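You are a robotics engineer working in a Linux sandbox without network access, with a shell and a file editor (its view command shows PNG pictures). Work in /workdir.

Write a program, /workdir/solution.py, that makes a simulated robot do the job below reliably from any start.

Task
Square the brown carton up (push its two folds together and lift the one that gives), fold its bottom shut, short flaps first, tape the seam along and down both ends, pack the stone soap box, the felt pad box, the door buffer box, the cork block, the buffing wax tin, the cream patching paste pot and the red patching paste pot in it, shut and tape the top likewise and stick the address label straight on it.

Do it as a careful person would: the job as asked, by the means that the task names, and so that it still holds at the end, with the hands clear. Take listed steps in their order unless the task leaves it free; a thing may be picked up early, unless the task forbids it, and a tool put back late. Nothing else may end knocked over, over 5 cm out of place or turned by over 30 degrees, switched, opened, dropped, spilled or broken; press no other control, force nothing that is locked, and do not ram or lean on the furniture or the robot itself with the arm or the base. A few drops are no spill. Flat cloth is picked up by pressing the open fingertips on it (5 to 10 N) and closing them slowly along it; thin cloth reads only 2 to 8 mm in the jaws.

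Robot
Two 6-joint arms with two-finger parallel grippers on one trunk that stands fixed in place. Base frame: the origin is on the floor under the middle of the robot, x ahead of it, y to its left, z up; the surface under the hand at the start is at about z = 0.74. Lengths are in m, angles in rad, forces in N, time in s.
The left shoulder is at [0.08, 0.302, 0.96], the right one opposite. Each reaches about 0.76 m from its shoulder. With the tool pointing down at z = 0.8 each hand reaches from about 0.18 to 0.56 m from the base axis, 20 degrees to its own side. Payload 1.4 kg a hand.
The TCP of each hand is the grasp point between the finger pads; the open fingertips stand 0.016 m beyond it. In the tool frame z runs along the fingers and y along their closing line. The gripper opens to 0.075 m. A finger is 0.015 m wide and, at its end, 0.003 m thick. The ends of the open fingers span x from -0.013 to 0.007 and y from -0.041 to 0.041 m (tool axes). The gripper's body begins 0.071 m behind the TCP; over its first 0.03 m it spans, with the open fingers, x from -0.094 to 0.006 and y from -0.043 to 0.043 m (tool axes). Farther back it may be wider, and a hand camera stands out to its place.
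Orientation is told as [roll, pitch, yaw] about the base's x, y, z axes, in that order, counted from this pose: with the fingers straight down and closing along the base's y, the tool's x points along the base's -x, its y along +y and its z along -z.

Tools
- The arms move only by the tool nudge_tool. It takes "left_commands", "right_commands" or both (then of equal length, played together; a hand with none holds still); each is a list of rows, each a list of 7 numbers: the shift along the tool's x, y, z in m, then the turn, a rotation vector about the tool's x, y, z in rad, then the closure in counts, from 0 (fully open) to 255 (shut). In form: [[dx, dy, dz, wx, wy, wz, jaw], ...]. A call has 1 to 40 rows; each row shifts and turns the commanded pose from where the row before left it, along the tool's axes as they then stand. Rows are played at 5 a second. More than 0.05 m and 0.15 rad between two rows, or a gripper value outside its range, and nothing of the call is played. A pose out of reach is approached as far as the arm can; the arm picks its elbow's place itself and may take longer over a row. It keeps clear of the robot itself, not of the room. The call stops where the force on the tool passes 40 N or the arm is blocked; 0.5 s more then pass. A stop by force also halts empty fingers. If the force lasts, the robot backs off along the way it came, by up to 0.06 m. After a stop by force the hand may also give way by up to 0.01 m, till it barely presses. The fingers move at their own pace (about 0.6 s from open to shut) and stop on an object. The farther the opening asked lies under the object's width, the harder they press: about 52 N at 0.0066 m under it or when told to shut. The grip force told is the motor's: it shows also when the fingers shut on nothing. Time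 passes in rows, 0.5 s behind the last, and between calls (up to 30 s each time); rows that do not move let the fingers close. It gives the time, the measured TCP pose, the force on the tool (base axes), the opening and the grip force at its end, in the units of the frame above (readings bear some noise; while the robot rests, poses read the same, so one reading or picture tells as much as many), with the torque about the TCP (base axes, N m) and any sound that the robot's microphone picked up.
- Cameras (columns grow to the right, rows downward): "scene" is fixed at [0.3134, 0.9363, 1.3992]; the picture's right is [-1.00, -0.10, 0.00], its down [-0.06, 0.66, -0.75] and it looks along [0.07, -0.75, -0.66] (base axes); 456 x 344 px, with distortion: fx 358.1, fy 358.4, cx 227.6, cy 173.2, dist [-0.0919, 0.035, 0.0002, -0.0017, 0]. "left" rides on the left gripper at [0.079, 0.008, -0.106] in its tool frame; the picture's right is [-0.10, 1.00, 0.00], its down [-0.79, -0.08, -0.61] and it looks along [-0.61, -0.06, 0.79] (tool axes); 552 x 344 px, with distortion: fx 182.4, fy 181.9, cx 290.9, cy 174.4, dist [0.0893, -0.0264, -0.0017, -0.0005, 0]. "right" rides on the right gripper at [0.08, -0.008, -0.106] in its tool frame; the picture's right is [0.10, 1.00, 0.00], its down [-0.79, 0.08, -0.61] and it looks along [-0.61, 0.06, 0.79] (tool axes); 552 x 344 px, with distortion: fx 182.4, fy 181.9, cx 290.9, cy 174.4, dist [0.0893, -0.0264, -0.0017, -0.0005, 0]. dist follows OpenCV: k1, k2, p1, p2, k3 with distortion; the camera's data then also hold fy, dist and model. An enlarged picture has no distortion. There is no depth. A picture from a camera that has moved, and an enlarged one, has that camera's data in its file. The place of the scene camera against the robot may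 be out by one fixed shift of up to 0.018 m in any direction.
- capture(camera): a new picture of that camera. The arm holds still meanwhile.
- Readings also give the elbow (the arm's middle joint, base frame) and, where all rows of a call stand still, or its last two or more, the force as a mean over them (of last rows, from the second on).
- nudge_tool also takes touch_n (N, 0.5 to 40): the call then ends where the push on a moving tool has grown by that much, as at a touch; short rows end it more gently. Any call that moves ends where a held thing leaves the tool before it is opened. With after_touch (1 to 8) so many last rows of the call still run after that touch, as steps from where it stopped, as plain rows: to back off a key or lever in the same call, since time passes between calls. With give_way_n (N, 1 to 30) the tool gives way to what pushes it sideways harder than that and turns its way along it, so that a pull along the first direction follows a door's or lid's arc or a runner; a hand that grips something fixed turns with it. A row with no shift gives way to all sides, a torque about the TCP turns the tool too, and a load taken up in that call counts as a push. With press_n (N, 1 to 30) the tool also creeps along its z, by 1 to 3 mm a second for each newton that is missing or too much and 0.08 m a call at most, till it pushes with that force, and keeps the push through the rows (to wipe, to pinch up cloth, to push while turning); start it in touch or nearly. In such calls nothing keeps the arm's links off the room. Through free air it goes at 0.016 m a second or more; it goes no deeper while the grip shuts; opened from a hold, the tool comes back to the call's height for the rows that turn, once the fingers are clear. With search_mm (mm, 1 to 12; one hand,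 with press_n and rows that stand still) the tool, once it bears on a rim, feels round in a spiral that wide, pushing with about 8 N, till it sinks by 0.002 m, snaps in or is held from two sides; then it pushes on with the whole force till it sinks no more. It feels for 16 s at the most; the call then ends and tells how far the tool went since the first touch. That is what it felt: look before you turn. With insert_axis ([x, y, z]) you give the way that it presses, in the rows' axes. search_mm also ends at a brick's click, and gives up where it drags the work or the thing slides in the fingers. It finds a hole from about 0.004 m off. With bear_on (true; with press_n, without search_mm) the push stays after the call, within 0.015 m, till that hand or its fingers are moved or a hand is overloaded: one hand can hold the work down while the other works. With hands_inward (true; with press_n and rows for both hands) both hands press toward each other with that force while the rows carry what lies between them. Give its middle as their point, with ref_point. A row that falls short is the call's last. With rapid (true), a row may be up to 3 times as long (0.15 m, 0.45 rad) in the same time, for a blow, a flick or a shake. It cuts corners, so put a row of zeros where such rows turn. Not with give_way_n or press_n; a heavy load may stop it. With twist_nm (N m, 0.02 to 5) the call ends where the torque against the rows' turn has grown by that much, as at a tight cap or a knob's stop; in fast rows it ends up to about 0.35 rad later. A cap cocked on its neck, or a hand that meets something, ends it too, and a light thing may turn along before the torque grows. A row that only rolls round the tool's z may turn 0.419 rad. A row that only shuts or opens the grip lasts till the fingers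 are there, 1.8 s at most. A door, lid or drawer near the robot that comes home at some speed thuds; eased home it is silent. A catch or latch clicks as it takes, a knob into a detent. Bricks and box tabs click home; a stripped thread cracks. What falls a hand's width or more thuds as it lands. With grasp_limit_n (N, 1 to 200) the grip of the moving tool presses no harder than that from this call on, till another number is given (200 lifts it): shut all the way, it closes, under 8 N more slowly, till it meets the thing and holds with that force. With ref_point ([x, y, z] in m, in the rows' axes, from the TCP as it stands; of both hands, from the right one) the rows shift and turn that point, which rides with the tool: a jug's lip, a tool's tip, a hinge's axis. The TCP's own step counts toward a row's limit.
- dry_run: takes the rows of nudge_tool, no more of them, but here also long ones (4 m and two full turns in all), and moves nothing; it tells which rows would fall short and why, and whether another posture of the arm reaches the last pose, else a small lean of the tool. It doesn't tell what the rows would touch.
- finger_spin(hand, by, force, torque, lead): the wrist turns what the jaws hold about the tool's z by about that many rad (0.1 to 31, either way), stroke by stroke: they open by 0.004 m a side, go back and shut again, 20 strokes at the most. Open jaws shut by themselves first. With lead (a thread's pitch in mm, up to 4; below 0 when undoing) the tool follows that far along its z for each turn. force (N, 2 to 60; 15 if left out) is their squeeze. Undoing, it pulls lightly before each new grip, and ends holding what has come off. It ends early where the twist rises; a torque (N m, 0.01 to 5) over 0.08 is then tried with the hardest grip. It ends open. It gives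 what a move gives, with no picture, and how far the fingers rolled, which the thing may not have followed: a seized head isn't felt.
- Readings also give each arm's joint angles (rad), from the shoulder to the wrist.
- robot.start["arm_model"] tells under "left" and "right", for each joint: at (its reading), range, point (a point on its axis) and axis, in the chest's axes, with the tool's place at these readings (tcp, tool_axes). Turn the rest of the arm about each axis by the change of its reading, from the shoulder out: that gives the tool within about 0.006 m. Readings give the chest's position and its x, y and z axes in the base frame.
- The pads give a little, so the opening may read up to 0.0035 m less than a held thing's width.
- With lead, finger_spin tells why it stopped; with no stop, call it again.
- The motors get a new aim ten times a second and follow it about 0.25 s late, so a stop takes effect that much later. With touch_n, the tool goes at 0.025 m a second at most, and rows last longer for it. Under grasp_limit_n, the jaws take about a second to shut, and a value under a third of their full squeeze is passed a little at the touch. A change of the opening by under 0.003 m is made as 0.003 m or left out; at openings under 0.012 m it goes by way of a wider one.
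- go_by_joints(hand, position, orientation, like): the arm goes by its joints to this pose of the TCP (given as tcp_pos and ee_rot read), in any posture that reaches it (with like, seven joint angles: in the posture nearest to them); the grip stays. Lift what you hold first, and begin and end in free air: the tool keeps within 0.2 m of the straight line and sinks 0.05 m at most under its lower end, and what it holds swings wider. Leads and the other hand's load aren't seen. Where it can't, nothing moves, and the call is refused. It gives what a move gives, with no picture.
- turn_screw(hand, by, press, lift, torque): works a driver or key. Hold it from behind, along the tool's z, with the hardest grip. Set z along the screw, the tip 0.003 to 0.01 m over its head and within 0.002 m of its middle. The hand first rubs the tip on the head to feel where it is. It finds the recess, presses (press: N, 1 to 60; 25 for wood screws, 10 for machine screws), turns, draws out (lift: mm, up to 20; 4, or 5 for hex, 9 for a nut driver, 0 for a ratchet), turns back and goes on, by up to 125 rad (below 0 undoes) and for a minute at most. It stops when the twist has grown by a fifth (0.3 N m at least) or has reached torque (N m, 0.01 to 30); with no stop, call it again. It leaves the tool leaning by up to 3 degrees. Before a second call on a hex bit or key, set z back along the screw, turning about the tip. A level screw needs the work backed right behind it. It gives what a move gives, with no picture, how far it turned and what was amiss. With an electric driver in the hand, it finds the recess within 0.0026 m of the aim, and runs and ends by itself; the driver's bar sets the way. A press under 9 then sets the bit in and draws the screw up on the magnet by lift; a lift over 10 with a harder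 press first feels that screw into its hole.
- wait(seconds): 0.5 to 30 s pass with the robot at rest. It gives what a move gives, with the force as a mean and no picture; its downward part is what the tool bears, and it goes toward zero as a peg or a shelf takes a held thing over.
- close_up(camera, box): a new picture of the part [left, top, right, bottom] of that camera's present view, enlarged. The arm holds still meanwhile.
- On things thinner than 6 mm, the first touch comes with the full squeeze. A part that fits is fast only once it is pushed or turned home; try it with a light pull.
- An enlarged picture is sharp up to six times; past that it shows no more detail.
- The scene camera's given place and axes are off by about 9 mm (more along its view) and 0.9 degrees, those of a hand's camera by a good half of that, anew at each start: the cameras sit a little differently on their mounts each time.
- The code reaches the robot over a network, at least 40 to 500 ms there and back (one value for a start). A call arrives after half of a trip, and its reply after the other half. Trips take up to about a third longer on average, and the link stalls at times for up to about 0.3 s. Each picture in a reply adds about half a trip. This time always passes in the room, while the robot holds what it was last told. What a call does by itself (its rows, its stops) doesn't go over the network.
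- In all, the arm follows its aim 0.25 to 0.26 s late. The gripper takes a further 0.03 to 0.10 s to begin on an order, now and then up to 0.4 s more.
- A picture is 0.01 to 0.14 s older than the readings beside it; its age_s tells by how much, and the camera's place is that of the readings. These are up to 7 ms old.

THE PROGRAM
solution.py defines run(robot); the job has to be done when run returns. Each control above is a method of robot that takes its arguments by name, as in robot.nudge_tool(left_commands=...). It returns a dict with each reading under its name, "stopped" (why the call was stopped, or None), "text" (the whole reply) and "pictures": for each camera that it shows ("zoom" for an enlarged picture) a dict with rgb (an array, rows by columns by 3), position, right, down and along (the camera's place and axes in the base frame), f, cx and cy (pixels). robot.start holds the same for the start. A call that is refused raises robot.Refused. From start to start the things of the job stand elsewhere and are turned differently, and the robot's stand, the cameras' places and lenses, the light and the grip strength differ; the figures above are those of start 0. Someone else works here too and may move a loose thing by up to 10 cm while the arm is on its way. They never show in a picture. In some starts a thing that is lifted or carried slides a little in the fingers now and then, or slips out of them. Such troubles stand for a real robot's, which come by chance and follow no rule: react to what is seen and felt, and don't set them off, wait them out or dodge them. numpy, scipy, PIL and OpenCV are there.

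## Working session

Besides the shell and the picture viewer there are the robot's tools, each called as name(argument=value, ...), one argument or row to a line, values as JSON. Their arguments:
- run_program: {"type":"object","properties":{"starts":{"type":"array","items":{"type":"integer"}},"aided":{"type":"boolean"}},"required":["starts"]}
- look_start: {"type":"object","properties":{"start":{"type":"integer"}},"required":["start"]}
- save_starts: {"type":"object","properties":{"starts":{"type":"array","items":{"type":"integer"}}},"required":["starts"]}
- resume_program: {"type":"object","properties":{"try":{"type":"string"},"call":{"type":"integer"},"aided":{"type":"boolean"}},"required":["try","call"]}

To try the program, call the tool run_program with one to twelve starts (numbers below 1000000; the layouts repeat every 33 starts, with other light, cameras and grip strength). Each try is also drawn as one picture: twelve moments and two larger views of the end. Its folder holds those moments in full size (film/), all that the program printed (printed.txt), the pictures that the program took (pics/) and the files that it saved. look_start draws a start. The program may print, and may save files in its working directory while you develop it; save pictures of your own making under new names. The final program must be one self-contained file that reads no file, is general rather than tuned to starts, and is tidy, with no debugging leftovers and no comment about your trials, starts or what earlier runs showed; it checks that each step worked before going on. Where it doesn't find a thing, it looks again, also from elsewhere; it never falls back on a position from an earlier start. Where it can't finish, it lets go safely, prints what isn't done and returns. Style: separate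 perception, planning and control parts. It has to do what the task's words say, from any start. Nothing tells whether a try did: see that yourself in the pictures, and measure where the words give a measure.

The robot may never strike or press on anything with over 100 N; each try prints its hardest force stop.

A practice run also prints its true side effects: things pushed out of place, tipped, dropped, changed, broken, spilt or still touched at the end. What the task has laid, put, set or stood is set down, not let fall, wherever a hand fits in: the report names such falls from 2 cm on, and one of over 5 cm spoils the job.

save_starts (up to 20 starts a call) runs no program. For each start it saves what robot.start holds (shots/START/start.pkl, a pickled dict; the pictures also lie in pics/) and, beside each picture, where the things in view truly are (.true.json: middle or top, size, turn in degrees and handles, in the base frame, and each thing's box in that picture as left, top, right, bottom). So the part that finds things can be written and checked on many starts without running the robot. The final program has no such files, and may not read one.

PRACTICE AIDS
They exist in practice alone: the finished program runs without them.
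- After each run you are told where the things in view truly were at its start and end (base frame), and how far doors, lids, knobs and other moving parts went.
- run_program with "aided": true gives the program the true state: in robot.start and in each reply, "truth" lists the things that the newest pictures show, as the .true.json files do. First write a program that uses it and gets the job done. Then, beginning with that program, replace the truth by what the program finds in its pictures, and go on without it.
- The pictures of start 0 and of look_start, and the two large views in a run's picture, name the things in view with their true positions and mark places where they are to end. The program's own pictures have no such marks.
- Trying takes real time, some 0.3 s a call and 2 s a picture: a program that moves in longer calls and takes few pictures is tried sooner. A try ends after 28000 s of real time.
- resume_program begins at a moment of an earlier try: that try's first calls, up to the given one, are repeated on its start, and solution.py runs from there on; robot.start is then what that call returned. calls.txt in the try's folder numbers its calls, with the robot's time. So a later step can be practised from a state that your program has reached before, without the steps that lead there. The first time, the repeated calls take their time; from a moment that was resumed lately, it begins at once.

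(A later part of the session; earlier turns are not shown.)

run_program(
  starts=[8],
  aided=true,
)

```text
start 8: the program ran to its end; ended at 4 s after 11 calls; force stops 0; side effects: none; picture: runs/003_start8/film.png
truly, at the start (base frame, m): stone soap box middle [0.368, 0.382, 0.754], turned -13.0 degrees; brown carton inside top [0.425, 0.076, 0.818], turned -86.0 degrees; felt pad box middle [0.638, 0.483, 0.756], turned 155.0 degrees; door buffer box middle [0.584, 0.264, 0.752], turned -91.0 degrees; cork block middle [0.435, 0.488, 0.753], turned -109.0 degrees; buffing wax tin middle [0.378, 0.244, 0.755], turned 117.0 degrees; patching paste pot middle [0.503, 0.267, 0.76], turned -116.0 degrees; patching paste pot middle [0.715, 0.302, 0.76], turned 93.0 degrees; address label middle [0.58, -0.426, 0.815], turned -118.0 degrees; brown carton front bottom flap middle [0.381, 0.073, 0.742], turned to 0.0 degrees (shut 90.0, open 0.0); brown carton back bottom flap middle [0.391, -0.076, 0.751], turned to 0.0 degrees (shut 90.0, open 0.0); brown carton left bottom flap middle [0.382, 0.109, 0.748], turned to 0.0 degrees (shut 90.0, open 0.0); brown carton right bottom flap middle [0.397, -0.111, 0.744], turned to -0.0 degrees (shut 90.0, open 0.0); brown carton back wall middle [0.479, -0.07, 0.751], turned to 178.0 degrees (shut 90.0, open 0.0); brown carton left wall middle [0.467, 0.114, 0.748], turned to 2.0 degrees (shut 90.0, open 0.0); brown carton right wall middle [0.482, -0.106, 0.744], turned to 2.0 degrees (shut 90.0, open 0.0)
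truly, at the end (base frame, m): stone soap box middle [0.368, 0.382, 0.754], turned -13.0 degrees; brown carton inside top [0.425, 0.076, 0.818], turned -86.0 degrees; felt pad box middle [0.638, 0.483, 0.756], turned 155.0 degrees; door buffer box middle [0.584, 0.264, 0.752], turned -91.0 degrees; cork block middle [0.435, 0.488, 0.753], turned -109.0 degrees; buffing wax tin middle [0.378, 0.244, 0.755], turned 117.0 degrees; patching paste pot middle [0.503, 0.267, 0.76], turned -116.0 degrees; patching paste pot middle [0.715, 0.302, 0.76], turned 93.0 degrees; address label middle [0.58, -0.426, 0.815], turned -118.0 degrees; brown carton front bottom flap middle [0.381, 0.073, 0.742], turned to 0.0 degrees (shut 90.0, open 0.0); brown carton back bottom flap middle [0.391, -0.076, 0.751], turned to 0.0 degrees (shut 90.0, open 0.0); brown carton left bottom flap middle [0.382, 0.109, 0.748], turned to 0.0 degrees (shut 90.0, open 0.0); brown carton right bottom flap middle [0.397, -0.111, 0.744], turned to -0.0 degrees (shut 90.0, open 0.0); brown carton back wall middle [0.479, -0.07, 0.751], turned to 178.0 degrees (shut 90.0, open 0.0); brown carton left wall middle [0.467, 0.114, 0.748], turned to 2.0 degrees (shut 90.0, open 0.0); brown carton right wall middle [0.482, -0.106, 0.744], turned to 2.0 degrees (shut 90.0, open 0.0)
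truly, parts that move: brown carton front bottom flap turns from 90 (shut) to 0 (open) degrees: 0 at the start, 0 to 0 on the way, 0 at the end; brown carton back bottom flap turns from 90 (shut) to 0 (open) degrees: 0 at the start, 0 to 0 on the way, 0 at the end; brown carton left bottom flap turns from 90 (shut) to 0 (open) degrees: 0 at the start, 0 to 0 on the way, 0 at the end; brown carton right bottom flap turns from 90 (shut) to 0 (open) degrees: -0 at the start, -0 to -0 on the way, -0 at the end; brown carton back wall turns from 90 (shut) to 0 (open) degrees: 178 at the start, 178 to 178 on the way, 178 at the end; brown carton left wall turns from 90 (shut) to 0 (open) degrees: 2 at the start, 2 to 2 on the way, 2 at the end; brown carton right wall turns from 90 (shut) to 0 (open) degrees: 2 at the start, 2 to 2 on the way, 2 at the end
6.0}, {"name": "felt pad box", "centre": [0.638, 0.483, 0.756], "size": [0.062, 0.045, 0.032], "yaw": 155.0, "tilt": 0, "foot_top_z": [0.74, 0.772]}, {"name": "door buffer box", "centre": [0.584, 0.264, 0.752], "size": [0.055, 0.04, 0.025], "yaw": -91.0, "tilt": 0, "foot_top_z": [0.74, 0.765]}, {"name": "cork block", "centre": [0.435, 0.488, 0.753], "size": [0.045, 0.07, 0.026], "yaw": -109.0, "tilt": 0, "foot_top_z": [0.74, 0.766]}, {"name": "buffing wax tin", "centre": [0.378, 0.244, 0.755], "size": [0.054, 0.054, 0.03], "yaw": 117.0, "tilt": 0, "foot_top_z": [0.74, 0.77]}, {"name": "patching paste pot", "centre": [0.503, 0.267, 0.76], "size": [0.046, 0.046, 0.04], "yaw": -116.0, "tilt": 0, "foot_top_z": [0.74, 0.78]}, {"name": "patching paste pot", "centre": [0.715, 0.302, 0.76], "size": [0.046, 0.046, 0.04], "yaw": 93.0, "tilt": 0, "foot_top_z": [0.74, 0.78]}, {"name": "address label", "centre": [0.58, -0.426, 0.815], "size":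 [0.076, 0.114, 0.0], "yaw": -118.0, "tilt": 0, "foot_top_z": [0.814, 0.816]}, {"name": "brown carton front bottom flap", "centre": [0.381, 0.073, 0.742], "handles": [[0.348, 0.107, 0.742]], "moves": "turns", "axis": [-0.07, 1.0, 0.0], "pivot": [0.419, 0.076, 0.742], "now": 0.0, "shut_open": [90.0, 0.0]}, {"name": "brown carton back bottom flap", "centre": [0.391, -0.076, 0.751], "handles": [[0.363, -0.114, 0.751]], "moves": "turns", "axis": [0.07, -1.0, 0.0], "pivot": [0.429, -0.074, 0.751], "now": 0.0, "shut_open": [90.0, 0.0]}, {"name": "brown carton left bottom flap", "centre": [0.382, 0.109, 0.748], "handles": [[0.354, 0.083, 0.749]], "moves": "turns", "axis": [0.07, -1.0, 0.03], "pivot": [0.42, 0.111, 0.748], "now": 0.0, "shut_open": [90.0, 0.0]}, {"name": "brown carton right bottom flap", "centre": [0.397, -0.111, 0.744], "handles": [[0.366, -0.089, 0.744]], "moves": "turns", "axis": [-0.07, 1.0, -0.03], "pivot": [0.435, -0.108, 0.744], "now": -0.0, "shut_open": [90.0, 0.0]}, {"name": "brown carton back wall", "centre": [0.479, -0.07, 0.751], "moves": "turns", "axis": [-1.0, -0.07, 0.0], "pivot": [0.487, -0.18, 0.749], "now": 178.0, "shut_open": [90.0, 0.0]}, {"name": "brown carton left wall", "centre": [0.467, 0.114, 0.748], "moves": "turns", "axis": [-1.0, -0.07, 0.0], "pivot": [0.472, 0.039, 0.749], "now": 2.0, "shut_open": [90.0, 0.0]}, {"name": "brown carton right wall", "centre": [0.482, -0.106, 0.744], "moves": "turns", "axis": [-1.0, -0.07, 0.0], "pivot": [0.477, -0.03, 0.743], "now": 2.0, "shut_open": [90.0, 0.0]}]
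```

```bash
cd /workdir; ls -R runs/003_start8; cut -c1-400 runs/003_start8/printed.txt; cat runs/003_start8/calls.txt
```

```text
runs/003_start8:
calls.txt
film
film.png
pics
printed.txt
solution.py

runs/003_start8/film:
00_0s.png
01_0s.png
02_0s.png
03_0s.png
04_0s.png
05_0s.png
06_4s.png
07_4s.png
08_4s.png
09_4s.png
10_4s.png
11_4s.png

runs/003_start8/pics:
000_left.json
000_left.png
000_right.json
000_right.png
000_scene.json
000_scene.png
001_zoom.json
001_zoom.png
002_zoom.json
002_zoom.png
003_zoom.json
003_zoom.png
004_zoom.json
004_zoom.png
005_zoom.json
005_zoom.png
006_zoom.json
006_zoom.png
007_zoom.json
007_zoom.png
008_zoom.json
008_zoom.png
/workdir/runs/003_start8 True ['.link', 'solution.py', 'printed.txt', 'pics']
['Refused', 'start']
[{"name": "stone soap box", "centre": [0.368, 0.382, 0.754], "size": [0.075, 0.048, 0.028], "yaw": -13.0, "tilt": 0, "foot_top_z": [0.74, 0.768]}, {"name": "brown carton inside", "top": [0.425, 0.076, 0.818], "size": [0.208, 0.138], "yaw": -86.0}, {"name": "felt pad box", "centre": [0.638, 0.483, 0.756], "size": [0.062, 0.045, 0.032], "yaw": 155.0, "tilt": 0, "foot_top_z": [0.74, 0.772]}, {"name":
2.60 times; it has an f, cx and cy of its own
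{'position': array([ 0.1788, -0.7265,  1.5122]), 'right': array([ 0.8735, -0.4867,  0.    ]), 'down': array([-0.3203, -0.5749, -0.7529]), 'along': array([ 0.3665,  0.6577, -0.6581]), 'f': 883.2, 'cx': 7.8, 'cy': 275.7, 'age_s': 0.085, 'rgb': (347, 456, 3)}
5.64 times; it has an f, cx and cy of its own
{'position': array([ 0.1788, -0.7265,  1.5122]), 'right': array([ 0.8735, -0.4867,  0.    ]), 'down': array([-0.3203, -0.5749, -0.7529]), 'along': array([ 0.3665,  0.6577, -0.6581]), 'f': 1913.4, 'cx': -128.8, 'cy': 562.2, 'age_s': 0.039, 'rgb': (347, 456, 3)}
5.63 times; it has an f, cx and cy of its own
{'position': array([ 0.1788, -0.7265,  1.5122]), 'right': array([ 0.8735, -0.4867,  0.    ]), 'down': array([-0.3203, -0.5749, -0.7529]), 'along': array([ 0.3665,  0.6577, -0.6581]), 'f': 1910.8, 'cx': -401.6, 'cy': 421.1, 'age_s': 0.096, 'rgb': (347, 456, 3)}
5.73 times; it has an f, cx and cy of its own
{'position': array([ 0.1788, -0.7265,  1.5122]), 'right': array([ 0.8735, -0.4867,  0.    ]), 'down': array([-0.3203, -0.5749, -0.7529]), 'along': array([ 0.3665,  0.6577, -0.6581]), 'f': 1945.8, 'cx': -40.4, 'cy': 336.4, 'age_s': 0.076, 'rgb': (347, 456, 3)}
5.27 times; it has an f, cx and cy of its own
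{'position': array([ 0.1788, -0.7265,  1.5122]), 'right': array([ 0.8735, -0.4867,  0.    ]), 'down': array([-0.3203, -0.5749, -0.7529]), 'along': array([ 0.3665,  0.6577, -0.6581]), 'f': 1789.3, 'cx': -197.7, 'cy': 177.2, 'age_s': 0.067, 'rgb': (347, 456, 3)}
2.80 times; it has an f, cx and cy of its own
{'position': array([ 0.1788, -0.7265,  1.5122]), 'right': array([ 0.8735, -0.4867,  0.    ]), 'down': array([-0.3203, -0.5749, -0.7529]), 'along': array([ 0.3665,  0.6577, -0.6581]), 'f': 951.2, 'cx': 249.3, 'cy': -44.7, 'age_s': 0.057, 'rgb': (347, 456, 3)}
4.12 times; it has an f, cx and cy of its own
{'position': array([ 0.1788, -0.7265,  1.5122]), 'right': array([ 0.8735, -0.4867,  0.    ]), 'down': array([-0.3203, -0.5749, -0.7529]), 'along': array([ 0.3665,  0.6577, -0.6581]), 'f': 1399.1, 'cx': -163.2, 'cy': -255.8, 'age_s': 0.057, 'rgb': (347, 456, 3)}
3.01 times; it has an f, cx and cy of its own
{'position': array([ 0.1788, -0.7265,  1.5122]), 'right': array([ 0.8735, -0.4867,  0.    ]), 'down': array([-0.3203, -0.5749, -0.7529]), 'along': array([ 0.3665,  0.6577, -0.6581]), 'f': 1020.2, 'cx': 327.5, 'cy': 76.3, 'age_s': 0.068, 'rgb': (347, 456, 3)}
clock: 2.8
left_tcp_pos: [0.3188, 0.3415, 0.9804]
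left_ee_rot: [0.011, 0.0, -0.016]
left_wrist_force: [0.0, 0.4, -0.4]
left_moment: [0.02, -0.03, 0.01]
left_gripper_width: 0.0751
left_grasp_force: 0.0
left_joint angles: [-0.127, 0.124, 0.0, 1.693, 1.323, 1.581, -0.143]
left_elbow: [0.1119, 0.307, 1.2219]
right_tcp_pos: [0.2694, 0.0097, 1.0006]
right_ee_rot: [0.019, -0.005, 0.016]
right_wrist_force: [-4.5, -4.9, -2.5]
right_moment: [0.02, -0.04, -0.03]
right_gripper_width: 0.0
right_grasp_force: 34.4
right_joint angles: [0.881, 0.511, 0.0, 1.098, 1.515, 1.562, 0.866]
right_elbow: [0.1549, -0.185, 1.19]
right hand out of reach, approached as far as the arm can: row 3 (row 3: joint 4 at its end (1 is at the shoulder); short by 0.015 m and 0.0 rad)
right joints allow a turn about the tool's z of: [1.047, -0.175]
chest position: [-0.0, 0.0003, 0.96]
chest axes: [[1.0, 0.0, 0.0], [0.0, 1.0, 0.0], [0.0, 0.0, 1.0]]
dict_keys(['stopped', 'text', 'clock', 'left_tcp_pos', 'left_ee_rot', 'left_wrist_force', 'left_moment', 'left_gripper_width', 'left_grasp_force', 'left_joint angles', 'left_elbow', 'right_tcp_pos', 'right_ee_rot', 'right_wrist_force', 'right_moment', 'right_gripper_width', 'right_grasp_force', 'right_joint angles', 'right_elbow', 'right hand out of reach, approached as far as the arm can', "right
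[{"name": "stone soap box", "centre": [0.368, 0.382, 0.754], "size": [0.075, 0.048, 0.028], "yaw": -13.0, "tilt": 0, "foot_top_z": [0.74, 0.768]}, {"name": "brown carton inside", "top": [0.425, 0.076, 0.818], "size": [0.208, 0.138], "yaw": -86.0}, {"name": "felt pad box", "centre": [0.638, 0.483, 0.756], "size": [0.062, 0.045, 0.032], "yaw": 155.0, "tilt": 0, "foot_top_z": [0.74, 0.772]}, {"name":
right hand would fall short: row 1, 2 (row 1: joint 4 at its end (1 is at the shoulder); short by 0.291 m and 0.0 rad; no clear posture reaches the last pose from here)
dict_keys(['stopped', 'text', 'right hand would fall short', 'truth', 'pictures'])
clock: 4.0
left_tcp_pos: [0.3188, 0.3415, 0.9804]
left_ee_rot: [0.011, 0.0, -0.016]
left_wrist_force: [0.0, -0.2, -0.2]
left_mean force: [-0.08, -0.31, -0.16]
left_moment: [-0.02, -0.01, -0.03]
left_gripper_width: 0.0751
left_grasp_force: 0.1
left_joint angles: [-0.127, 0.124, 0.0, 1.693, 1.323, 1.581, -0.143]
left_elbow: [0.1119, 0.307, 1.2219]
right_tcp_pos: [0.2688, 0.0086, 1.0005]
right_ee_rot: [0.016, -0.002, 0.015]
right_wrist_force: [-4.7, -4.9, -3.5]
right_mean force: [-4.06, -4.99, -3.31]
right_moment: [0.06, -0.04, 0.0]
right_gripper_width: 0.0
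right_grasp_force: 34.6
right_joint angles: [0.881, 0.511, 0.0, 1.098, 1.52, 1.562, 0.866]
right_elbow: [0.1549, -0.185, 1.19]
chest position: [-0.0, 0.0003, 0.96]
chest axes: [[1.0, 0.0, 0.0], [0.0, 1.0, 0.0], [0.0, 0.0, 1.0]]
dict_keys(['stopped', 'text', 'clock', 'left_tcp_pos', 'left_ee_rot', 'left_wrist_force', 'left_mean force', 'left_moment', 'left_gripper_width', 'left_grasp_force', 'left_joint angles', 'left_elbow', 'right_tcp_pos', 'right_ee_rot', 'right_wrist_force', 'right_mean force', 'right_moment', 'right_gripper_width', 'right_grasp_force', 'right_joint angles', 'right_elbow', 'chest position', 'chest axe
[{"name": "stone soap box", "centre": [0.368, 0.382, 0.754], "size": [0.075, 0.048, 0.028], "yaw": -13.0, "tilt": 0, "foot_top_z": [0.74, 0.768]}, {"name": "brown carton inside", "top": [0.425, 0.076, 0.818], "size": [0.208, 0.138], "yaw": -86.0}, {"name": "felt pad box", "centre": [0.638, 0.483, 0.756], "size": [0.062, 0.045, 0.032], "yaw": 155.0, "tilt": 0, "foot_top_z": [0.74, 0.772]}, {"name":
1 0.1 s close_up
2 0.3 s close_up
3 0.5 s close_up
4 0.7 s close_up
5 0.9 s close_up
6 1.1 s close_up
7 1.3 s close_up
8 1.5 s close_up
9 2.8 s nudge_tool
10 2.9 s dry_run
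11 4.0 s wait
```

```bash
cd /workdir; python3 -c "
import cv2,numpy as np
ims=[cv2.imread(f'runs/003_start8/pics/00{i}_zoom.png') for i in range(1,9)]
cv2.imwrite('tmp/a.png',cv2.resize(np.vstack([np.hstack(ims[1:3]),np.hstack(ims[3:5])]),None,fx=1.6,fy=1.6,interpolation=cv2.INTER_CUBIC))
cv2.imwrite('tmp/b.png',cv2.resize(np.vstack([np.hstack([ims[0],ims[5]]),np.hstack(ims[6:8])]),None,fx=1.6,fy=1.6,interpolation=cv2.INTER_CUBIC))
"; grep -n '^\[{' runs/003_start8/printed.txt | tail -1 | python3 -c "
import sys,json
s=sys.stdin.read(); s=s[s.index('['):]
for t in json.loads(s): print(t['name'])"
```

```text
stone soap box
brown carton inside
felt pad box
door buffer box
cork block
buffing wax tin
patching paste pot
patching paste pot
address label
brown carton front bottom flap
brown carton back bottom flap
brown carton left bottom flap
brown carton right bottom flap
brown carton back wall
brown carton left wall
brown carton right wall
```

View /workdir/tmp/a.png

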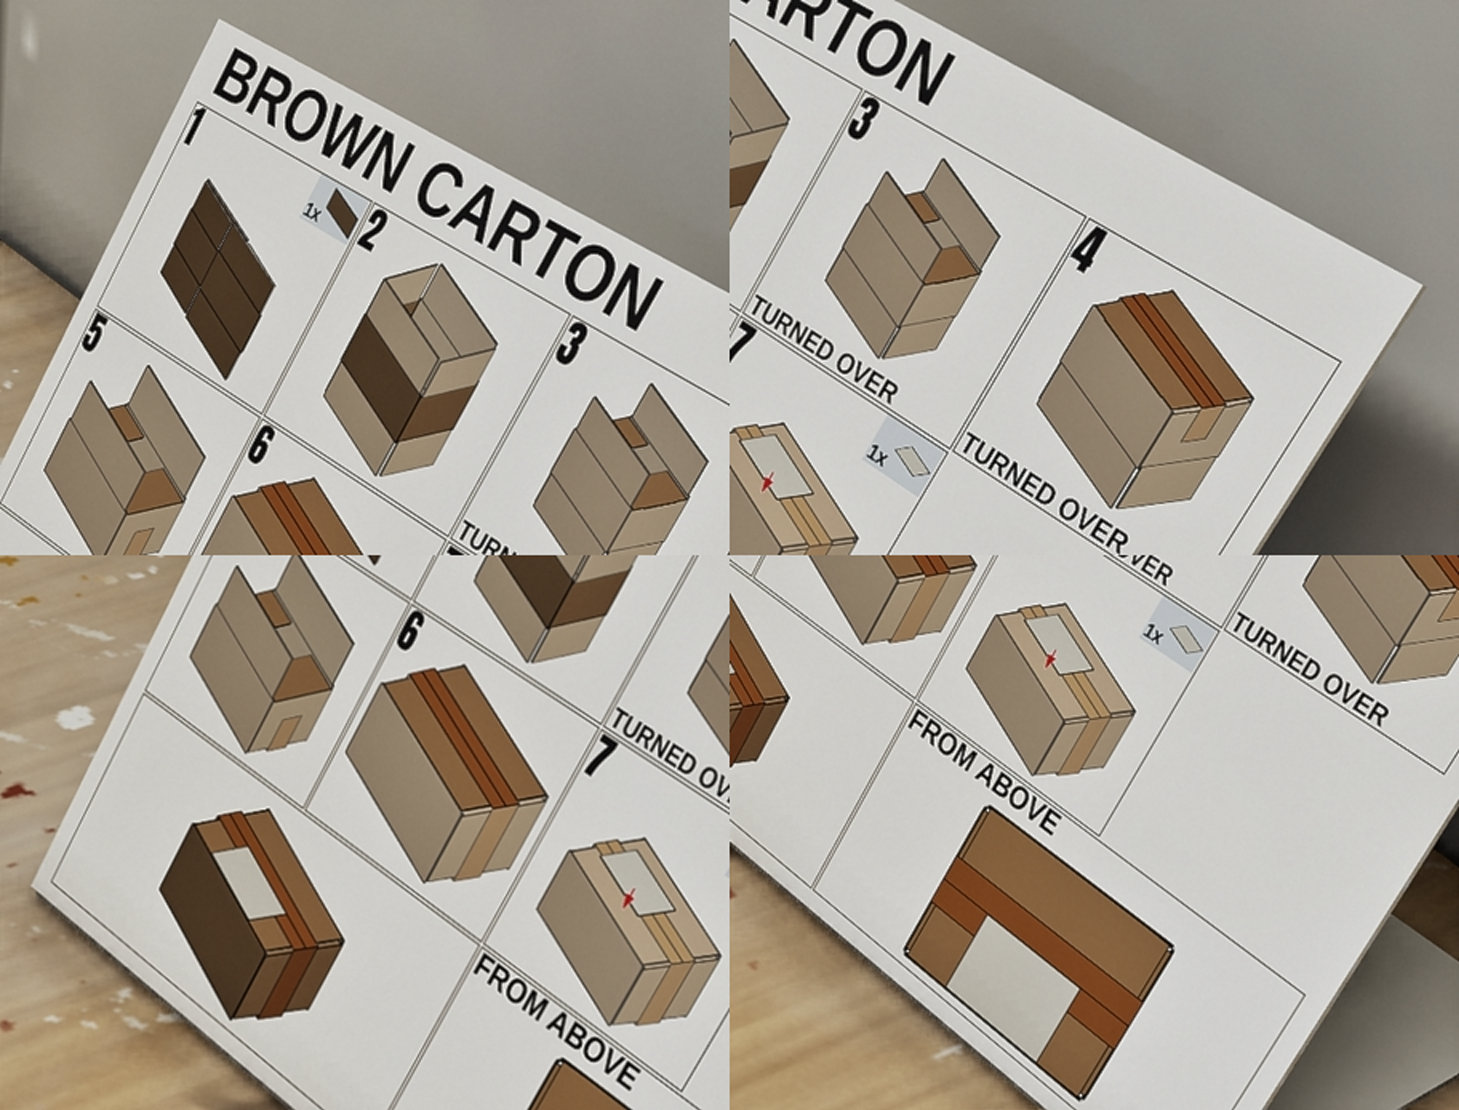

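View /workdir/tmp/b.png

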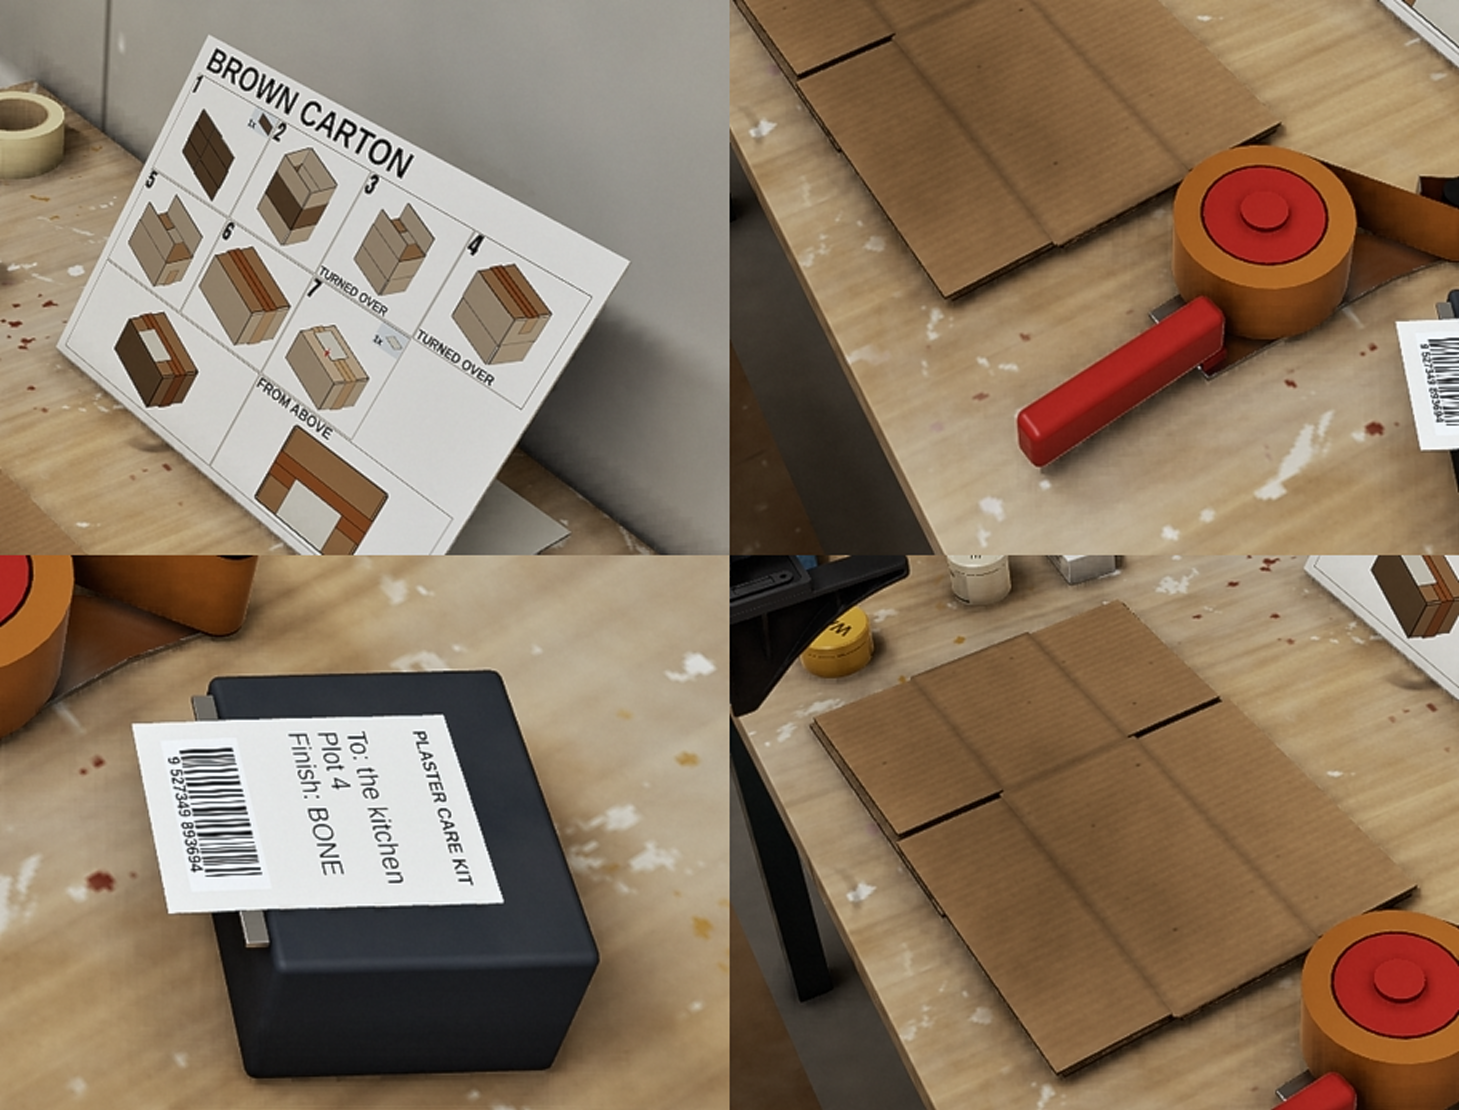

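```bash
mkdir -p /workdir/dev; cd /workdir/dev; python3 - <<'E'
import pickle,numpy as np
from scipy.spatial.transform import Rotation as Rot
np.set_printoptions(precision=4,suppress=True)
def zero(m,q0):
    P=np.array(m['point']);A=np.array(m['axis']);at=np.array(m['at'])
    R=np.eye(3);t=np.zeros(3);out=[]
    for i in range(7):
        if i==2: continue
        p=R@P[i]+t;a=R@A[i];a/=np.linalg.norm(a)
        out.append((p,a))
        r=Rot.from_rotvec(a*(q0[i]-at[i])).as_matrix()
        R=r@R;t=r@(t-p)+p
    return out,R@np.array(m['tcp'])+t,R@np.array(m['tool_axes']).T
for s in (0,3,21):
  d=pickle.load(open(f'/workdir/shots/{s}/start.pkl','rb'))
  for h in ('left','right'):
    o,t,R=zero(d['arm_model'][h],[0,0,0,np.pi/2,0,np.pi/2,0])
    print(s,h)
    if s==0:
        for p,a in o: print('  ',p,a)
    print('  tcp',t,R.T.ravel())
E
```

```text
0 left
   [ 0.06    0.3    -0.0409] [ 0.  0. -1.]
   [0.08 0.3  0.  ] [0. 1. 0.]
   [0.08  0.3   0.264] [ 0.  1. -0.]
   [0.3249 0.3    0.324 ] [0. 1. 0.]
   [0.3989 0.3    0.3636] [-0.0001  0.      1.    ]
   [0.4342 0.2999 0.3241] [-1.     -0.     -0.0001]
  tcp [0.5652 0.3    0.2801] [ 0.0001 -0.0001 -1.      0.      1.      0.      1.      0.      0.0001]
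0 right
   [ 0.06   -0.3    -0.0409] [0. 0. 1.]
   [ 0.08   -0.2999  0.    ] [-0.0001  1.      0.    ]
   [ 0.08  -0.3    0.264] [-0.0001  1.      0.    ]
   [ 0.325 -0.3    0.324] [-0.0001  1.     -0.    ]
   [ 0.399  -0.3     0.3635] [ 0.  0. -1.]
   [ 0.4343 -0.3     0.324 ] [1.     0.0001 0.    ]
  tcp [ 0.5653 -0.3     0.28  ] [-0.      0.0001 -1.     -0.      1.      0.0001  1.      0.0001  0.    ]
3 left
  tcp [0.5653 0.3    0.28  ] [-0.0001 -0.0001 -1.      0.      1.     -0.0001  1.     -0.     -0.0001]
3 right
  tcp [ 0.5652 -0.3     0.28  ] [ 0.0001 -0.     -1.      0.      1.     -0.0001  1.0001 -0.      0.0001]
21 left
  tcp [0.5653 0.3    0.2799] [-0.0001  0.     -1.      0.      1.     -0.      1.      0.     -0.    ]
21 right
  tcp [ 0.5654 -0.3     0.28  ] [-0.0001 -0.     -1.      0.      1.     -0.      1.      0.     -0.0001]
```

```bash
cd /workdir/dev; cat > kin.py <<'E'
import numpy as np
from scipy.spatial.transform import Rotation as Rot

X, Y, Z = np.eye(3)
DOWN = np.diag([-1.0, 1.0, -1.0])
SIDE = {'left': 1.0, 'right': -1.0}
LIMITS = np.array([[-2.583, 3.019], [-1.535, 2.059], [0.035, 3.054], [-1.535, 1.535], [0.035, 3.106], [-2.059, 2.059]])
UPPER, FORE, FORE_RISE = 0.264, float(np.hypot(0.245, 0.06)), float(np.arctan2(0.06, 0.245))
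WRIST, HAND = 0.074, np.array([0.044, 0.0, 0.1663])


def rot(axis, angle):
    return Rot.from_rotvec(np.asarray(axis, float) * angle).as_matrix()


def rotvec(R):
    return Rot.from_matrix(R).as_rotvec()


def unit(v):
    v = np.asarray(v, float)
    return v / np.linalg.norm(v)


def wrap(a):
    return (a + np.pi) % (2 * np.pi) - np.pi


def from_rpy(rpy):
    return Rot.from_euler('xyz', rpy).as_matrix() @ DOWN


def to_rpy(R):
    return Rot.from_matrix(R @ DOWN).as_euler('xyz')


def arm_chain(hand, q):
    """Shoulder, elbow, wrist, wrist centre, TCP, tool axes and the joints' axes."""
    s = SIDE[hand]
    R0 = rot(Z, -s * q[0])
    shoulder = np.array([0.06, 0.3 * s, 0.96]) + R0 @ [0.02, 0, 0]
    R1 = R0 @ rot(Y, q[1])
    elbow = shoulder + R1 @ [0, 0, UPPER]
    R2 = R1 @ rot(Y, q[2] - np.pi / 2)
    wrist = elbow + R2 @ [0.245, 0, 0.06]
    R3 = R2 @ rot(Y, q[3])
    centre = wrist + R3 @ [WRIST, 0, 0]
    R4 = R3 @ rot(Z, s * (q[4] - np.pi / 2))
    R = R4 @ rot(X, -s * q[5]) @ np.array([[0, 0, 1.0], [0, 1, 0], [-1, 0, 0]])
    axes = np.array([-s * Z, R0[:, 1], R0[:, 1], R0[:, 1], s * R3[:, 2], -s * R4[:, 0]])
    return shoulder, elbow, wrist, centre, centre + R @ HAND, R, axes


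def joints_for(hand, p, R):
    """Elbow-up joint angles for a tool pose and the least margin to a limit (negative: out of reach)."""
    s = SIDE[hand]
    c = p - R @ HAND - np.array([0.06, 0.3 * s, 0.96])
    yaw = np.arctan2(c[1], c[0])
    L = rot(Z, -yaw) @ R
    z = L[:, 2]
    swing = np.arcsin(np.clip(z[1], -1, 1))
    pitch = np.arctan2(-z[2], z[0])
    if pitch < -np.pi / 2:
        pitch += 2 * np.pi
    M = (rot(Y, pitch) @ rot(Z, swing)).T @ L
    roll = np.arctan2(M[2, 1], M[1, 1])
    r = np.hypot(c[0], c[1]) - 0.02 - WRIST * np.cos(pitch)
    h = c[2] + WRIST * np.sin(pitch)
    d = np.hypot(r, h)
    slack = UPPER + FORE - d
    d = np.clip(d, 0.03, UPPER + FORE - 1e-6)
    q1 = np.arctan2(r, h) - np.arccos((UPPER ** 2 + d * d - FORE ** 2) / (2 * UPPER * d))
    q2 = np.pi - np.arccos((UPPER ** 2 + FORE ** 2 - d * d) / (2 * UPPER * FORE)) + FORE_RISE
    q = np.array([-s * yaw, q1, q2, pitch - q1 - q2 + np.pi / 2, np.pi / 2 + s * swing, -s * roll])
    margin = min(np.min(q - LIMITS[:, 0]), np.min(LIMITS[:, 1] - q), slack * 10)
    return q, margin
E
python3 - <<'E'
import pickle,numpy as np
from kin import *
np.set_printoptions(precision=4,suppress=True)
for s in (0,3,21):
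  d=pickle.load(open(f'/workdir/shots/{s}/start.pkl','rb'))
  for h in ('left','right'):
    q=np.delete(d[h+'_joint angles'],2)
    c=arm_chain(h,q)
    print(c[4]-d[h+'_tcp_pos'],to_rpy(c[5])-d[h+'_ee_rot'],c[1]-d[h+'_elbow'],joints_for(h,c[4],c[5])[0]-q)
rng=np.random.default_rng(0)
for i in range(5):
    q=rng.uniform([-1,0,.5,-1.5,.2,-2],[1,1,2.5,1.5,3,2])
    for h in SIDE:
        c=arm_chain(h,q);print(np.abs(joints_for(h,c[4],c[5])[0]-q).max())
# reach maps
for pitch in (0,20,40,60,90):
    print('pitch',pitch)
    for z in (1.2,1.1,1.05,1.0,.95,.9,.85,.8,.76):
        print(z,''.join('#' if joints_for('right',np.array([x,-.3,z]),rot(Y,-np.radians(pitch))@DOWN)[1]>0.03 else '.' for x in np.arange(0.1,0.85,0.025)))
E
```

```text
[ 0.0001  0.0002 -0.0002] [ 0.0004  0.0019 -0.001 ] [-0.0002  0.0004  0.0001] [-0. -0.  0.  0.  0. -0.]
[ 0.0004  0.0001 -0.0001] [ 0.0002 -0.0013  0.    ] [-0.      0.0004 -0.0001] [-0.  0.  0. -0.  0. -0.]
[-0.0005 -0.0003  0.    ] [-0.0007  0.0009  0.001 ] [-0.0004  0.0004  0.0002] [-0.  0.  0. -0.  0. -0.]
[ 0.0001 -0.0003 -0.0001] [-0.0004  0.0017  0.    ] [0.0001 0.     0.0004] [ 0. -0.  0. -0.  0.  0.]
[0.0001 0.0004 0.0001] [0.0018 0.0005 0.0011] [-0.0003  0.0003 -0.0001] [ 0.  0. -0.  0.  0.  0.]
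[-0.      0.0001 -0.0002] [-0.0003 -0.     -0.001 ] [-0.0003 -0.0004 -0.0004] [ 0.  0. -0.  0.  0.  0.]
6.283185307179587
6.283185307179587
4.440892098500626e-16
4.440892098500626e-16
1.1102230246251565e-16
1.1102230246251565e-16
6.2831853071795845
6.2831853071795845
5.551115123125783e-16
5.551115123125783e-16
pitch 0
1.2 ..............................
1.1 ..............................
1.05 ..............................
1.0 ...##########.................
0.95 ###############...............
0.9 #################.............
0.85 ##################............
0.8 ##################............
0.76 .#################............
pitch 20
1.2 ..............................
1.1 .......######.................
1.05 ...##############.............
1.0 ..#################...........
0.95 ####################..........
0.9 #####################.........
0.85 #####################.........
0.8 ...###################........
0.76 .....#################........
pitch 40
1.2 .........####.................
1.1 ...################...........
1.05 ..###################.........
1.0 ..####################........
0.95 ..#####################.......
0.9 ...#####################......
0.85 ...######################.....
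0.8 ........#################.....
0.76 ........#################.....
pitch 60
1.2 ....################..........
1.1 ....####################......
1.05 ....#####################.....
1.0 ....######################....
0.95 .....######################...
0.9 ......#####################...
0.85 ..........##################..
0.8 ...........#################..
0.76 ............################..
pitch 90
1.2 ......####################....
1.1 ......######################..
1.05 ........#####################.
1.0 ...........###################
0.95 .............#################
0.9 ..................############
0.85 ....................##########
0.8 ......................#######.
0.76 ......................#######.
```

```bash
cd /workdir/dev; cat > ctl0.py <<'E'
import time, pickle, json
from kin import *
np.set_printoptions(precision=4,suppress=True,linewidth=160)
HANDS=('left','right')
def ori(yaw=0,pitch=0,roll=0,spin=0):
    """degrees; pitch>0 points the fingers along the heading"""
    y,p,r,s=np.radians([yaw,pitch,roll,spin])
    return rot(Z,y)@rot(Y,-p)@rot(X,r)@rot(Z,s)@DOWN
class Rig:
    def __init__(s,robot):
        s.robot=robot; s.r=robot.start; s.n=0; s.log=[]
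        s.cmd={h:s.pose(h) for h in HANDS}
        s.jaw={h:(0 if s.r[h+'_gripper_width']>0.07 else 255) for h in HANDS}
    def pose(s,h): return np.array(s.r[h+'_tcp_pos']),from_rpy(s.r[h+'_ee_rot'])
    def call(s,name,**k):
        t=time.time(); r=getattr(s.robot,name)(**k); s.n+=1
        if 'left_tcp_pos' in r: s.r=r
        s.dt=time.time()-t
        s.log.append((s.n,name,{h:s.cmd[h] for h in HANDS},{k:v for k,v in r.items() if k!='pictures'}))
        return r
    def show(s,tag,hands=HANDS):
        for h in hands:
            p,R=s.pose(h);cp,cR=s.cmd[h]
            print(f"#{s.n} {tag} t={s.r['clock']} real={s.dt:.1f} {h[0]} p={p} err={(p-cp)*1000} rerr={np.degrees(rotvec(R@cR.T)).round(1)} F={s.r[h+'_wrist_force']} w={s.r[h+'_gripper_width']} g={s.r[h+'_grasp_force']} stop={s.r['stopped']}")
        for k,v in s.r.items():
            if k not in ('text','pictures','truth','stopped','clock','arm_model') and not k.startswith(('left_','right_','chest')) and 'allow a turn' not in k: print('    ',k,':',v)
    def follow(s,paths,jaw=None,**k):
        """paths: hand -> list of (p,R) or (p,R,jaw)"""
        n=max(len(v) for v in paths.values())
        for i0 in range(0,n,40):
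            a={}
            for h,path in paths.items():
                rows=[];p0,R0=s.cmd[h]
                for i in range(i0,min(n,i0+40)):
                    w=path[min(i,len(path)-1)];p,R=w[:2]
                    if len(w)>2 and w[2] is not None: s.jaw[h]=w[2]
                    rows.append([*map(float,R0.T@(p-p0)),*map(float,rotvec(R0.T@R)),int(s.jaw[h])]);p0,R0=p,R
                a[h+'_commands']=rows;s.cmd[h]=(p0,R0)
            r=s.call('nudge_tool',**a,**k)
            if r['stopped']: break
        return r
    def line(s,a,b,n):
        w=rotvec(b[1]@a[1].T)
        return [(a[0]+(b[0]-a[0])*t,Rot.from_rotvec(w*t).as_matrix()@a[1]) for t in np.arange(1,n+1)/n]
    def go(s,left=None,right=None,step=0.04,turn=0.13,jaw=None,**k):
        g={h:v for h,v in (('left',left),('right',right)) if v is not None}
        g={h:(np.array(v[0],float),s.cmd[h][1] if v[1] is None else v[1]) for h,v in g.items()}
        n=max(max(int(np.ceil(np.linalg.norm(v[0]-s.cmd[h][0])/step)),int(np.ceil(np.linalg.norm(rotvec(v[1]@s.cmd[h][1].T))/turn)),1) for h,v in g.items())
        if jaw is not None:
            for h in g: s.jaw[h]=jaw[h] if isinstance(jaw,dict) else jaw
        paths={h:s.line(s.cmd[h],v,n) for h,v in g.items()}
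        for h,p in paths.items():
            m=min(joints_for(h,*w)[1] for w in p)
            if m<0: print('  !! out of reach',h,round(m,3),joints_for(h,*p[-1]))
        return s.follow(paths,**k)
    def grip(s,h,jaw,**k):
        s.jaw[h]=jaw
        return s.follow({h:[s.cmd[h]]},**k)
    def cap(s,c):
        return s.call('capture',camera=c)
    def zoom(s,c,box):
        return s.call('close_up',camera=c,box=[int(b) for b in box])
    def truth(s):
        return {t['name'].replace('brown carton ',''):t for t in s.r.get('truth',[])}
    def save(s):
        pickle.dump(s.log,open('log.pkl','wb'))
E
cd ..; cat > solution.py <<'E'
import sys; sys.path.insert(0,'/workdir/dev')
from ctl0 import *
def run(robot):
    g=Rig(robot)
    g.go(right=([0.36,-0.22,0.97],ori(10,5)),left=([0.36,0.32,0.97],ori(0,5)));g.show('a')
    for i in range(3):
        g.go(right=g.cmd['right'],left=g.cmd['left']);g.show('hold')
    g.cap('right');g.cap('left');g.show('cap')
    for d in ([0.005,0,0],[0.005,0,0],[0.005,0,0],[-0.005,0,0],[-0.005,0,0],[-0.005,0,0],[0,0,-.005],[0,0,-.005],[0,0,-.005],[0,0,.005],[0,0,.005],[0,0,.005],[0,.005,0],[0,.005,0],[0,.005,0],[0,-.005,0],[0,-.005,0],[0,-.005,0]):
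        g.go(right=(g.cmd['right'][0]+d,None));g.show(str(d),['right'])
    g.go(right=([0.50,-0.22,0.93],ori(10,0)));g.show('b');g.cap('right')
    g.zoom('right',[180,0,400,150])
    g.go(right=([0.56,-0.22,0.86],ori(10,10)));g.show('b');g.cap('right')
    g.zoom('right',[180,0,400,150])
    g.go(right=([0.60,-0.2,0.84],ori(10,20)));g.show('b');g.cap('right')
    g.zoom('right',[180,0,400,150])
    g.go(right=([0.45,-0.22,0.95],ori(10,20)));g.show('b');g.cap('right')
    g.go(right=([0.42,-0.05,0.95],ori(30,20)),left=([0.42,0.2,0.95],ori(-20,20)));g.show('b');g.cap('right');g.cap('left')
    g.save()
E
```

```text
(no output)
```

run_program(
  starts=[0],
  aided=true,
)

```text
start 0: the program ran to its end; ended at 29 s after 38 calls; force stops 0; side effects: none; picture: runs/004_start0/film.png
truly, at the start (base frame, m): brown carton middle [0.524, 0.149, 0.742], turned -98.0 degrees; stone soap box middle [0.393, 0.456, 0.754], turned 95.0 degrees; brown carton inside top [0.479, 0.155, 0.818], turned -98.0 degrees; felt pad box middle [0.63, 0.489, 0.756], turned 123.0 degrees; door buffer box middle [0.712, 0.297, 0.752], turned -74.0 degrees; cork block middle [0.512, 0.465, 0.753], turned -77.0 degrees; buffing wax tin middle [0.443, 0.357, 0.755], turned -114.0 degrees; patching paste pot middle [0.518, 0.586, 0.76], turned 57.0 degrees; patching paste pot middle [0.315, 0.327, 0.76], turned 96.0 degrees; address label middle [0.481, -0.379, 0.815], turned -108.0 degrees; brown carton back bottom flap middle [0.415, 0.013, 0.751], turned to 0.0 degrees (shut 90.0, open 0.0); brown carton back wall middle [0.503, 0.001, 0.751], turned to 178.0 degrees (shut 90.0, open 0.0); brown carton front bottom flap middle [0.436, 0.161, 0.742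], turned to 0.0 degrees (shut 90.0, open 0.0); brown carton left bottom flap middle [0.444, 0.195, 0.748], turned to 0.0 degrees (shut 90.0, open 0.0); red tape gun middle [0.454, -0.219, 0.769], turned 7.0 degrees; brown carton back top flap middle [0.591, -0.012, 0.751], turned to 0.0 degrees (shut 90.0, open 0.0)
truly, at the end (base frame, m): brown carton middle [0.524, 0.149, 0.742], turned -98.0 degrees; stone soap box middle [0.393, 0.456, 0.754], turned 95.0 degrees; brown carton inside top [0.479, 0.155, 0.818], turned -98.0 degrees; felt pad box middle [0.63, 0.489, 0.756], turned 123.0 degrees; door buffer box middle [0.712, 0.297, 0.752], turned -74.0 degrees; cork block middle [0.512, 0.465, 0.753], turned -77.0 degrees; buffing wax tin middle [0.443, 0.357, 0.755], turned -114.0 degrees; patching paste pot middle [0.518, 0.586, 0.76], turned 57.0 degrees; patching paste pot middle [0.315, 0.327, 0.76], turned 96.0 degrees; address label middle [0.481, -0.379, 0.815], turned -108.0 degrees; brown carton left bottom flap middle [0.444, 0.195, 0.748], turned to 0.0 degrees (shut 90.0, open 0.0); brown carton right bottom flap middle [0.414, -0.023, 0.744], turned to -0.0 degrees (shut 90.0, open 0.0); brown carton back bottom flap middle [0.415, 0.013, 0.751], turned to 0.0 degrees (shut 90.0, open 0.0); brown carton front bottom flap middle [0.436, 0.161, 0.742], turned to 0.0 degrees (shut 90.0, open 0.0); brown carton back wall middle [0.503, 0.001, 0.751], turned to 178.0 degrees (shut 90.0, open 0.0); brown carton left wall middle [0.528, 0.184, 0.748], turned to 2.0 degrees (shut 90.0, open 0.0)
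truly, parts that move: brown carton back bottom flap turns from 90 (shut) to 0 (open) degrees: 0 at the start, 0 to 0 on the way, 0 at the end; brown carton back wall turns from 90 (shut) to 0 (open) degrees: 178 at the start, 178 to 178 on the way, 178 at the end; brown carton front bottom flap turns from 90 (shut) to 0 (open) degrees: 0 at the start, 0 to 0 on the way, 0 at the end; brown carton left bottom flap turns from 90 (shut) to 0 (open) degrees: 0 at the start, 0 to 0 on the way, 0 at the end; brown carton back top flap turns from 90 (shut) to 0 (open) degrees: 0 at the start, 0 to 0 on the way, 0 at the end; brown carton left wall turns from 90 (shut) to 0 (open) degrees: 2 at the start, 2 to 2 on the way, 2 at the end; brown carton right bottom flap turns from 90 (shut) to 0 (open) degrees: -0 at the start, -0 to -0 on the way, -0 at the end; brown carton right wall turns from 90 (shut) to 0 (open) degrees: 2 at the start, 2 to 2 on the way, 2 at the end
 0.963 ] err=[-1.  -3.7 -7. ] rerr=[-0.3  0.8  0.3] F=[-1.8, -0.3, -3.6] w=0.0749 g=0.0 stop=None
#21 [0, 0.005, 0] t=17.2 real=1.3 r p=[ 0.359  -0.208   0.9645] err=[-1.  -3.  -5.5] rerr=[-0.1  0.7  0.3] F=[-2.2, -2.4, -3.6] w=0.0749 g=0.0 stop=None
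#22 [0, -0.005, 0] t=18.1 real=0.7 r p=[ 0.3593 -0.2097  0.9645] err=[-0.7  0.3 -5.5] rerr=[-0.1  0.7 -0. ] F=[0.7, 1.2, -0.6] w=0.0749 g=0.0 stop=None
#23 [0, -0.005, 0] t=18.9 real=0.8 r p=[ 0.36   -0.2121  0.9646] err=[ 0.   2.9 -5.4] rerr=[-0.1  0.6 -0.2] F=[-0.7, 1.5, -0.9] w=0.0749 g=0.1 stop=None
#24 [0, -0.005, 0] t=19.7 real=0.7 r p=[ 0.3612 -0.2165  0.9649] err=[ 1.2  3.5 -5.1] rerr=[-0.2  0.6 -0.2] F=[5.0, 1.9, 0.8] w=0.0749 g=0.1 stop=None
  !! out of reach right -0.185 (array([0.1794, 1.1219, 0.2997, 1.72  , 1.5708, 0.0048]), np.float64(-0.1849522108303594))
#25 b t=21.1 real=1.2 l p=[0.3551 0.3226 0.9707] err=[-4.9  2.6  0.7] rerr=[ 0.   0.5 -0.2] F=[-2.9, 0.8, -1.3] w=0.0749 g=0.0 stop=None
#25 b t=21.1 real=1.2 r p=[ 0.4947 -0.2177  0.9333] err=[-5.3  2.3  3.3] rerr=[ 0.3 -3.3 -0.5] F=[-11.8, -2.3, -4.8] w=0.0749 g=0.1 stop=None
     right hand out of reach, approached as far as the arm can : row 4 (row 4: joint 4 at its end (1 is at the shoulder); short by 0.013 m and 0.017 rad)
  !! out of reach right -0.0 (array([ 0.1591,  1.1177,  0.5791,  1.2703,  1.5681, -0.0152]), np.float64(0.0739060835074945))
#28 b t=22.8 real=1.5 l p=[0.3552 0.3226 0.9707] err=[-4.8  2.6  0.7] rerr=[ 0.   0.5 -0.2] F=[-2.4, 0.2, -1.6] w=0.0749 g=0.1 stop=None
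#28 b t=22.8 real=1.5 r p=[ 0.5441 -0.2186  0.8747] err=[-15.9   1.4  14.7] rerr=[-0.2 -0.9 -0.4] F=[-4.2, -0.2, 1.3] w=0.0749 g=0.0 stop=None
#31 b t=24.2 real=1.1 l p=[0.3552 0.3225 0.9707] err=[-4.8  2.5  0.7] rerr=[ 0.   0.5 -0.2] F=[-2.6, -0.6, -0.3] w=0.0749 g=0.2 stop=None
#31 b t=24.2 real=1.1 r p=[ 0.5847 -0.2074  0.8568] err=[-15.3  -7.4  16.8] rerr=[-0.3 -0.3  0. ] F=[0.1, -0.8, 2.1] w=0.0749 g=0.1 stop=None
#34 b t=26.2 real=1.6 l p=[0.3554 0.3225 0.9708] err=[-4.6  2.5  0.8] rerr=[ 0.   0.5 -0.2] F=[-3.4, 0.9, -0.7] w=0.0749 g=0.1 stop=None
#34 b t=26.2 real=1.6 r p=[ 0.445  -0.2211  0.9544] err=[-5.  -1.1  4.4] rerr=[ 0.4 -1.8  0.1] F=[5.8, -0.4, 2.1] w=0.0749 g=0.0 stop=None
#36 b t=28.1 real=1.9 l p=[0.4209 0.203  0.9582] err=[0.9 3.  8.2] rerr=[-0.1 -0.7  1. ] F=[-0.2, 0.3, 3.5] w=0.0749 g=0.0 stop=None
#36 b t=28.1 real=1.9 r p=[ 0.4039 -0.053   0.9554] err=[-16.1  -3.    5.4] rerr=[ 1.  -1.2  0.7] F=[-6.9, -5.0, -2.9] w=0.0749 g=0.0 stop=None
```

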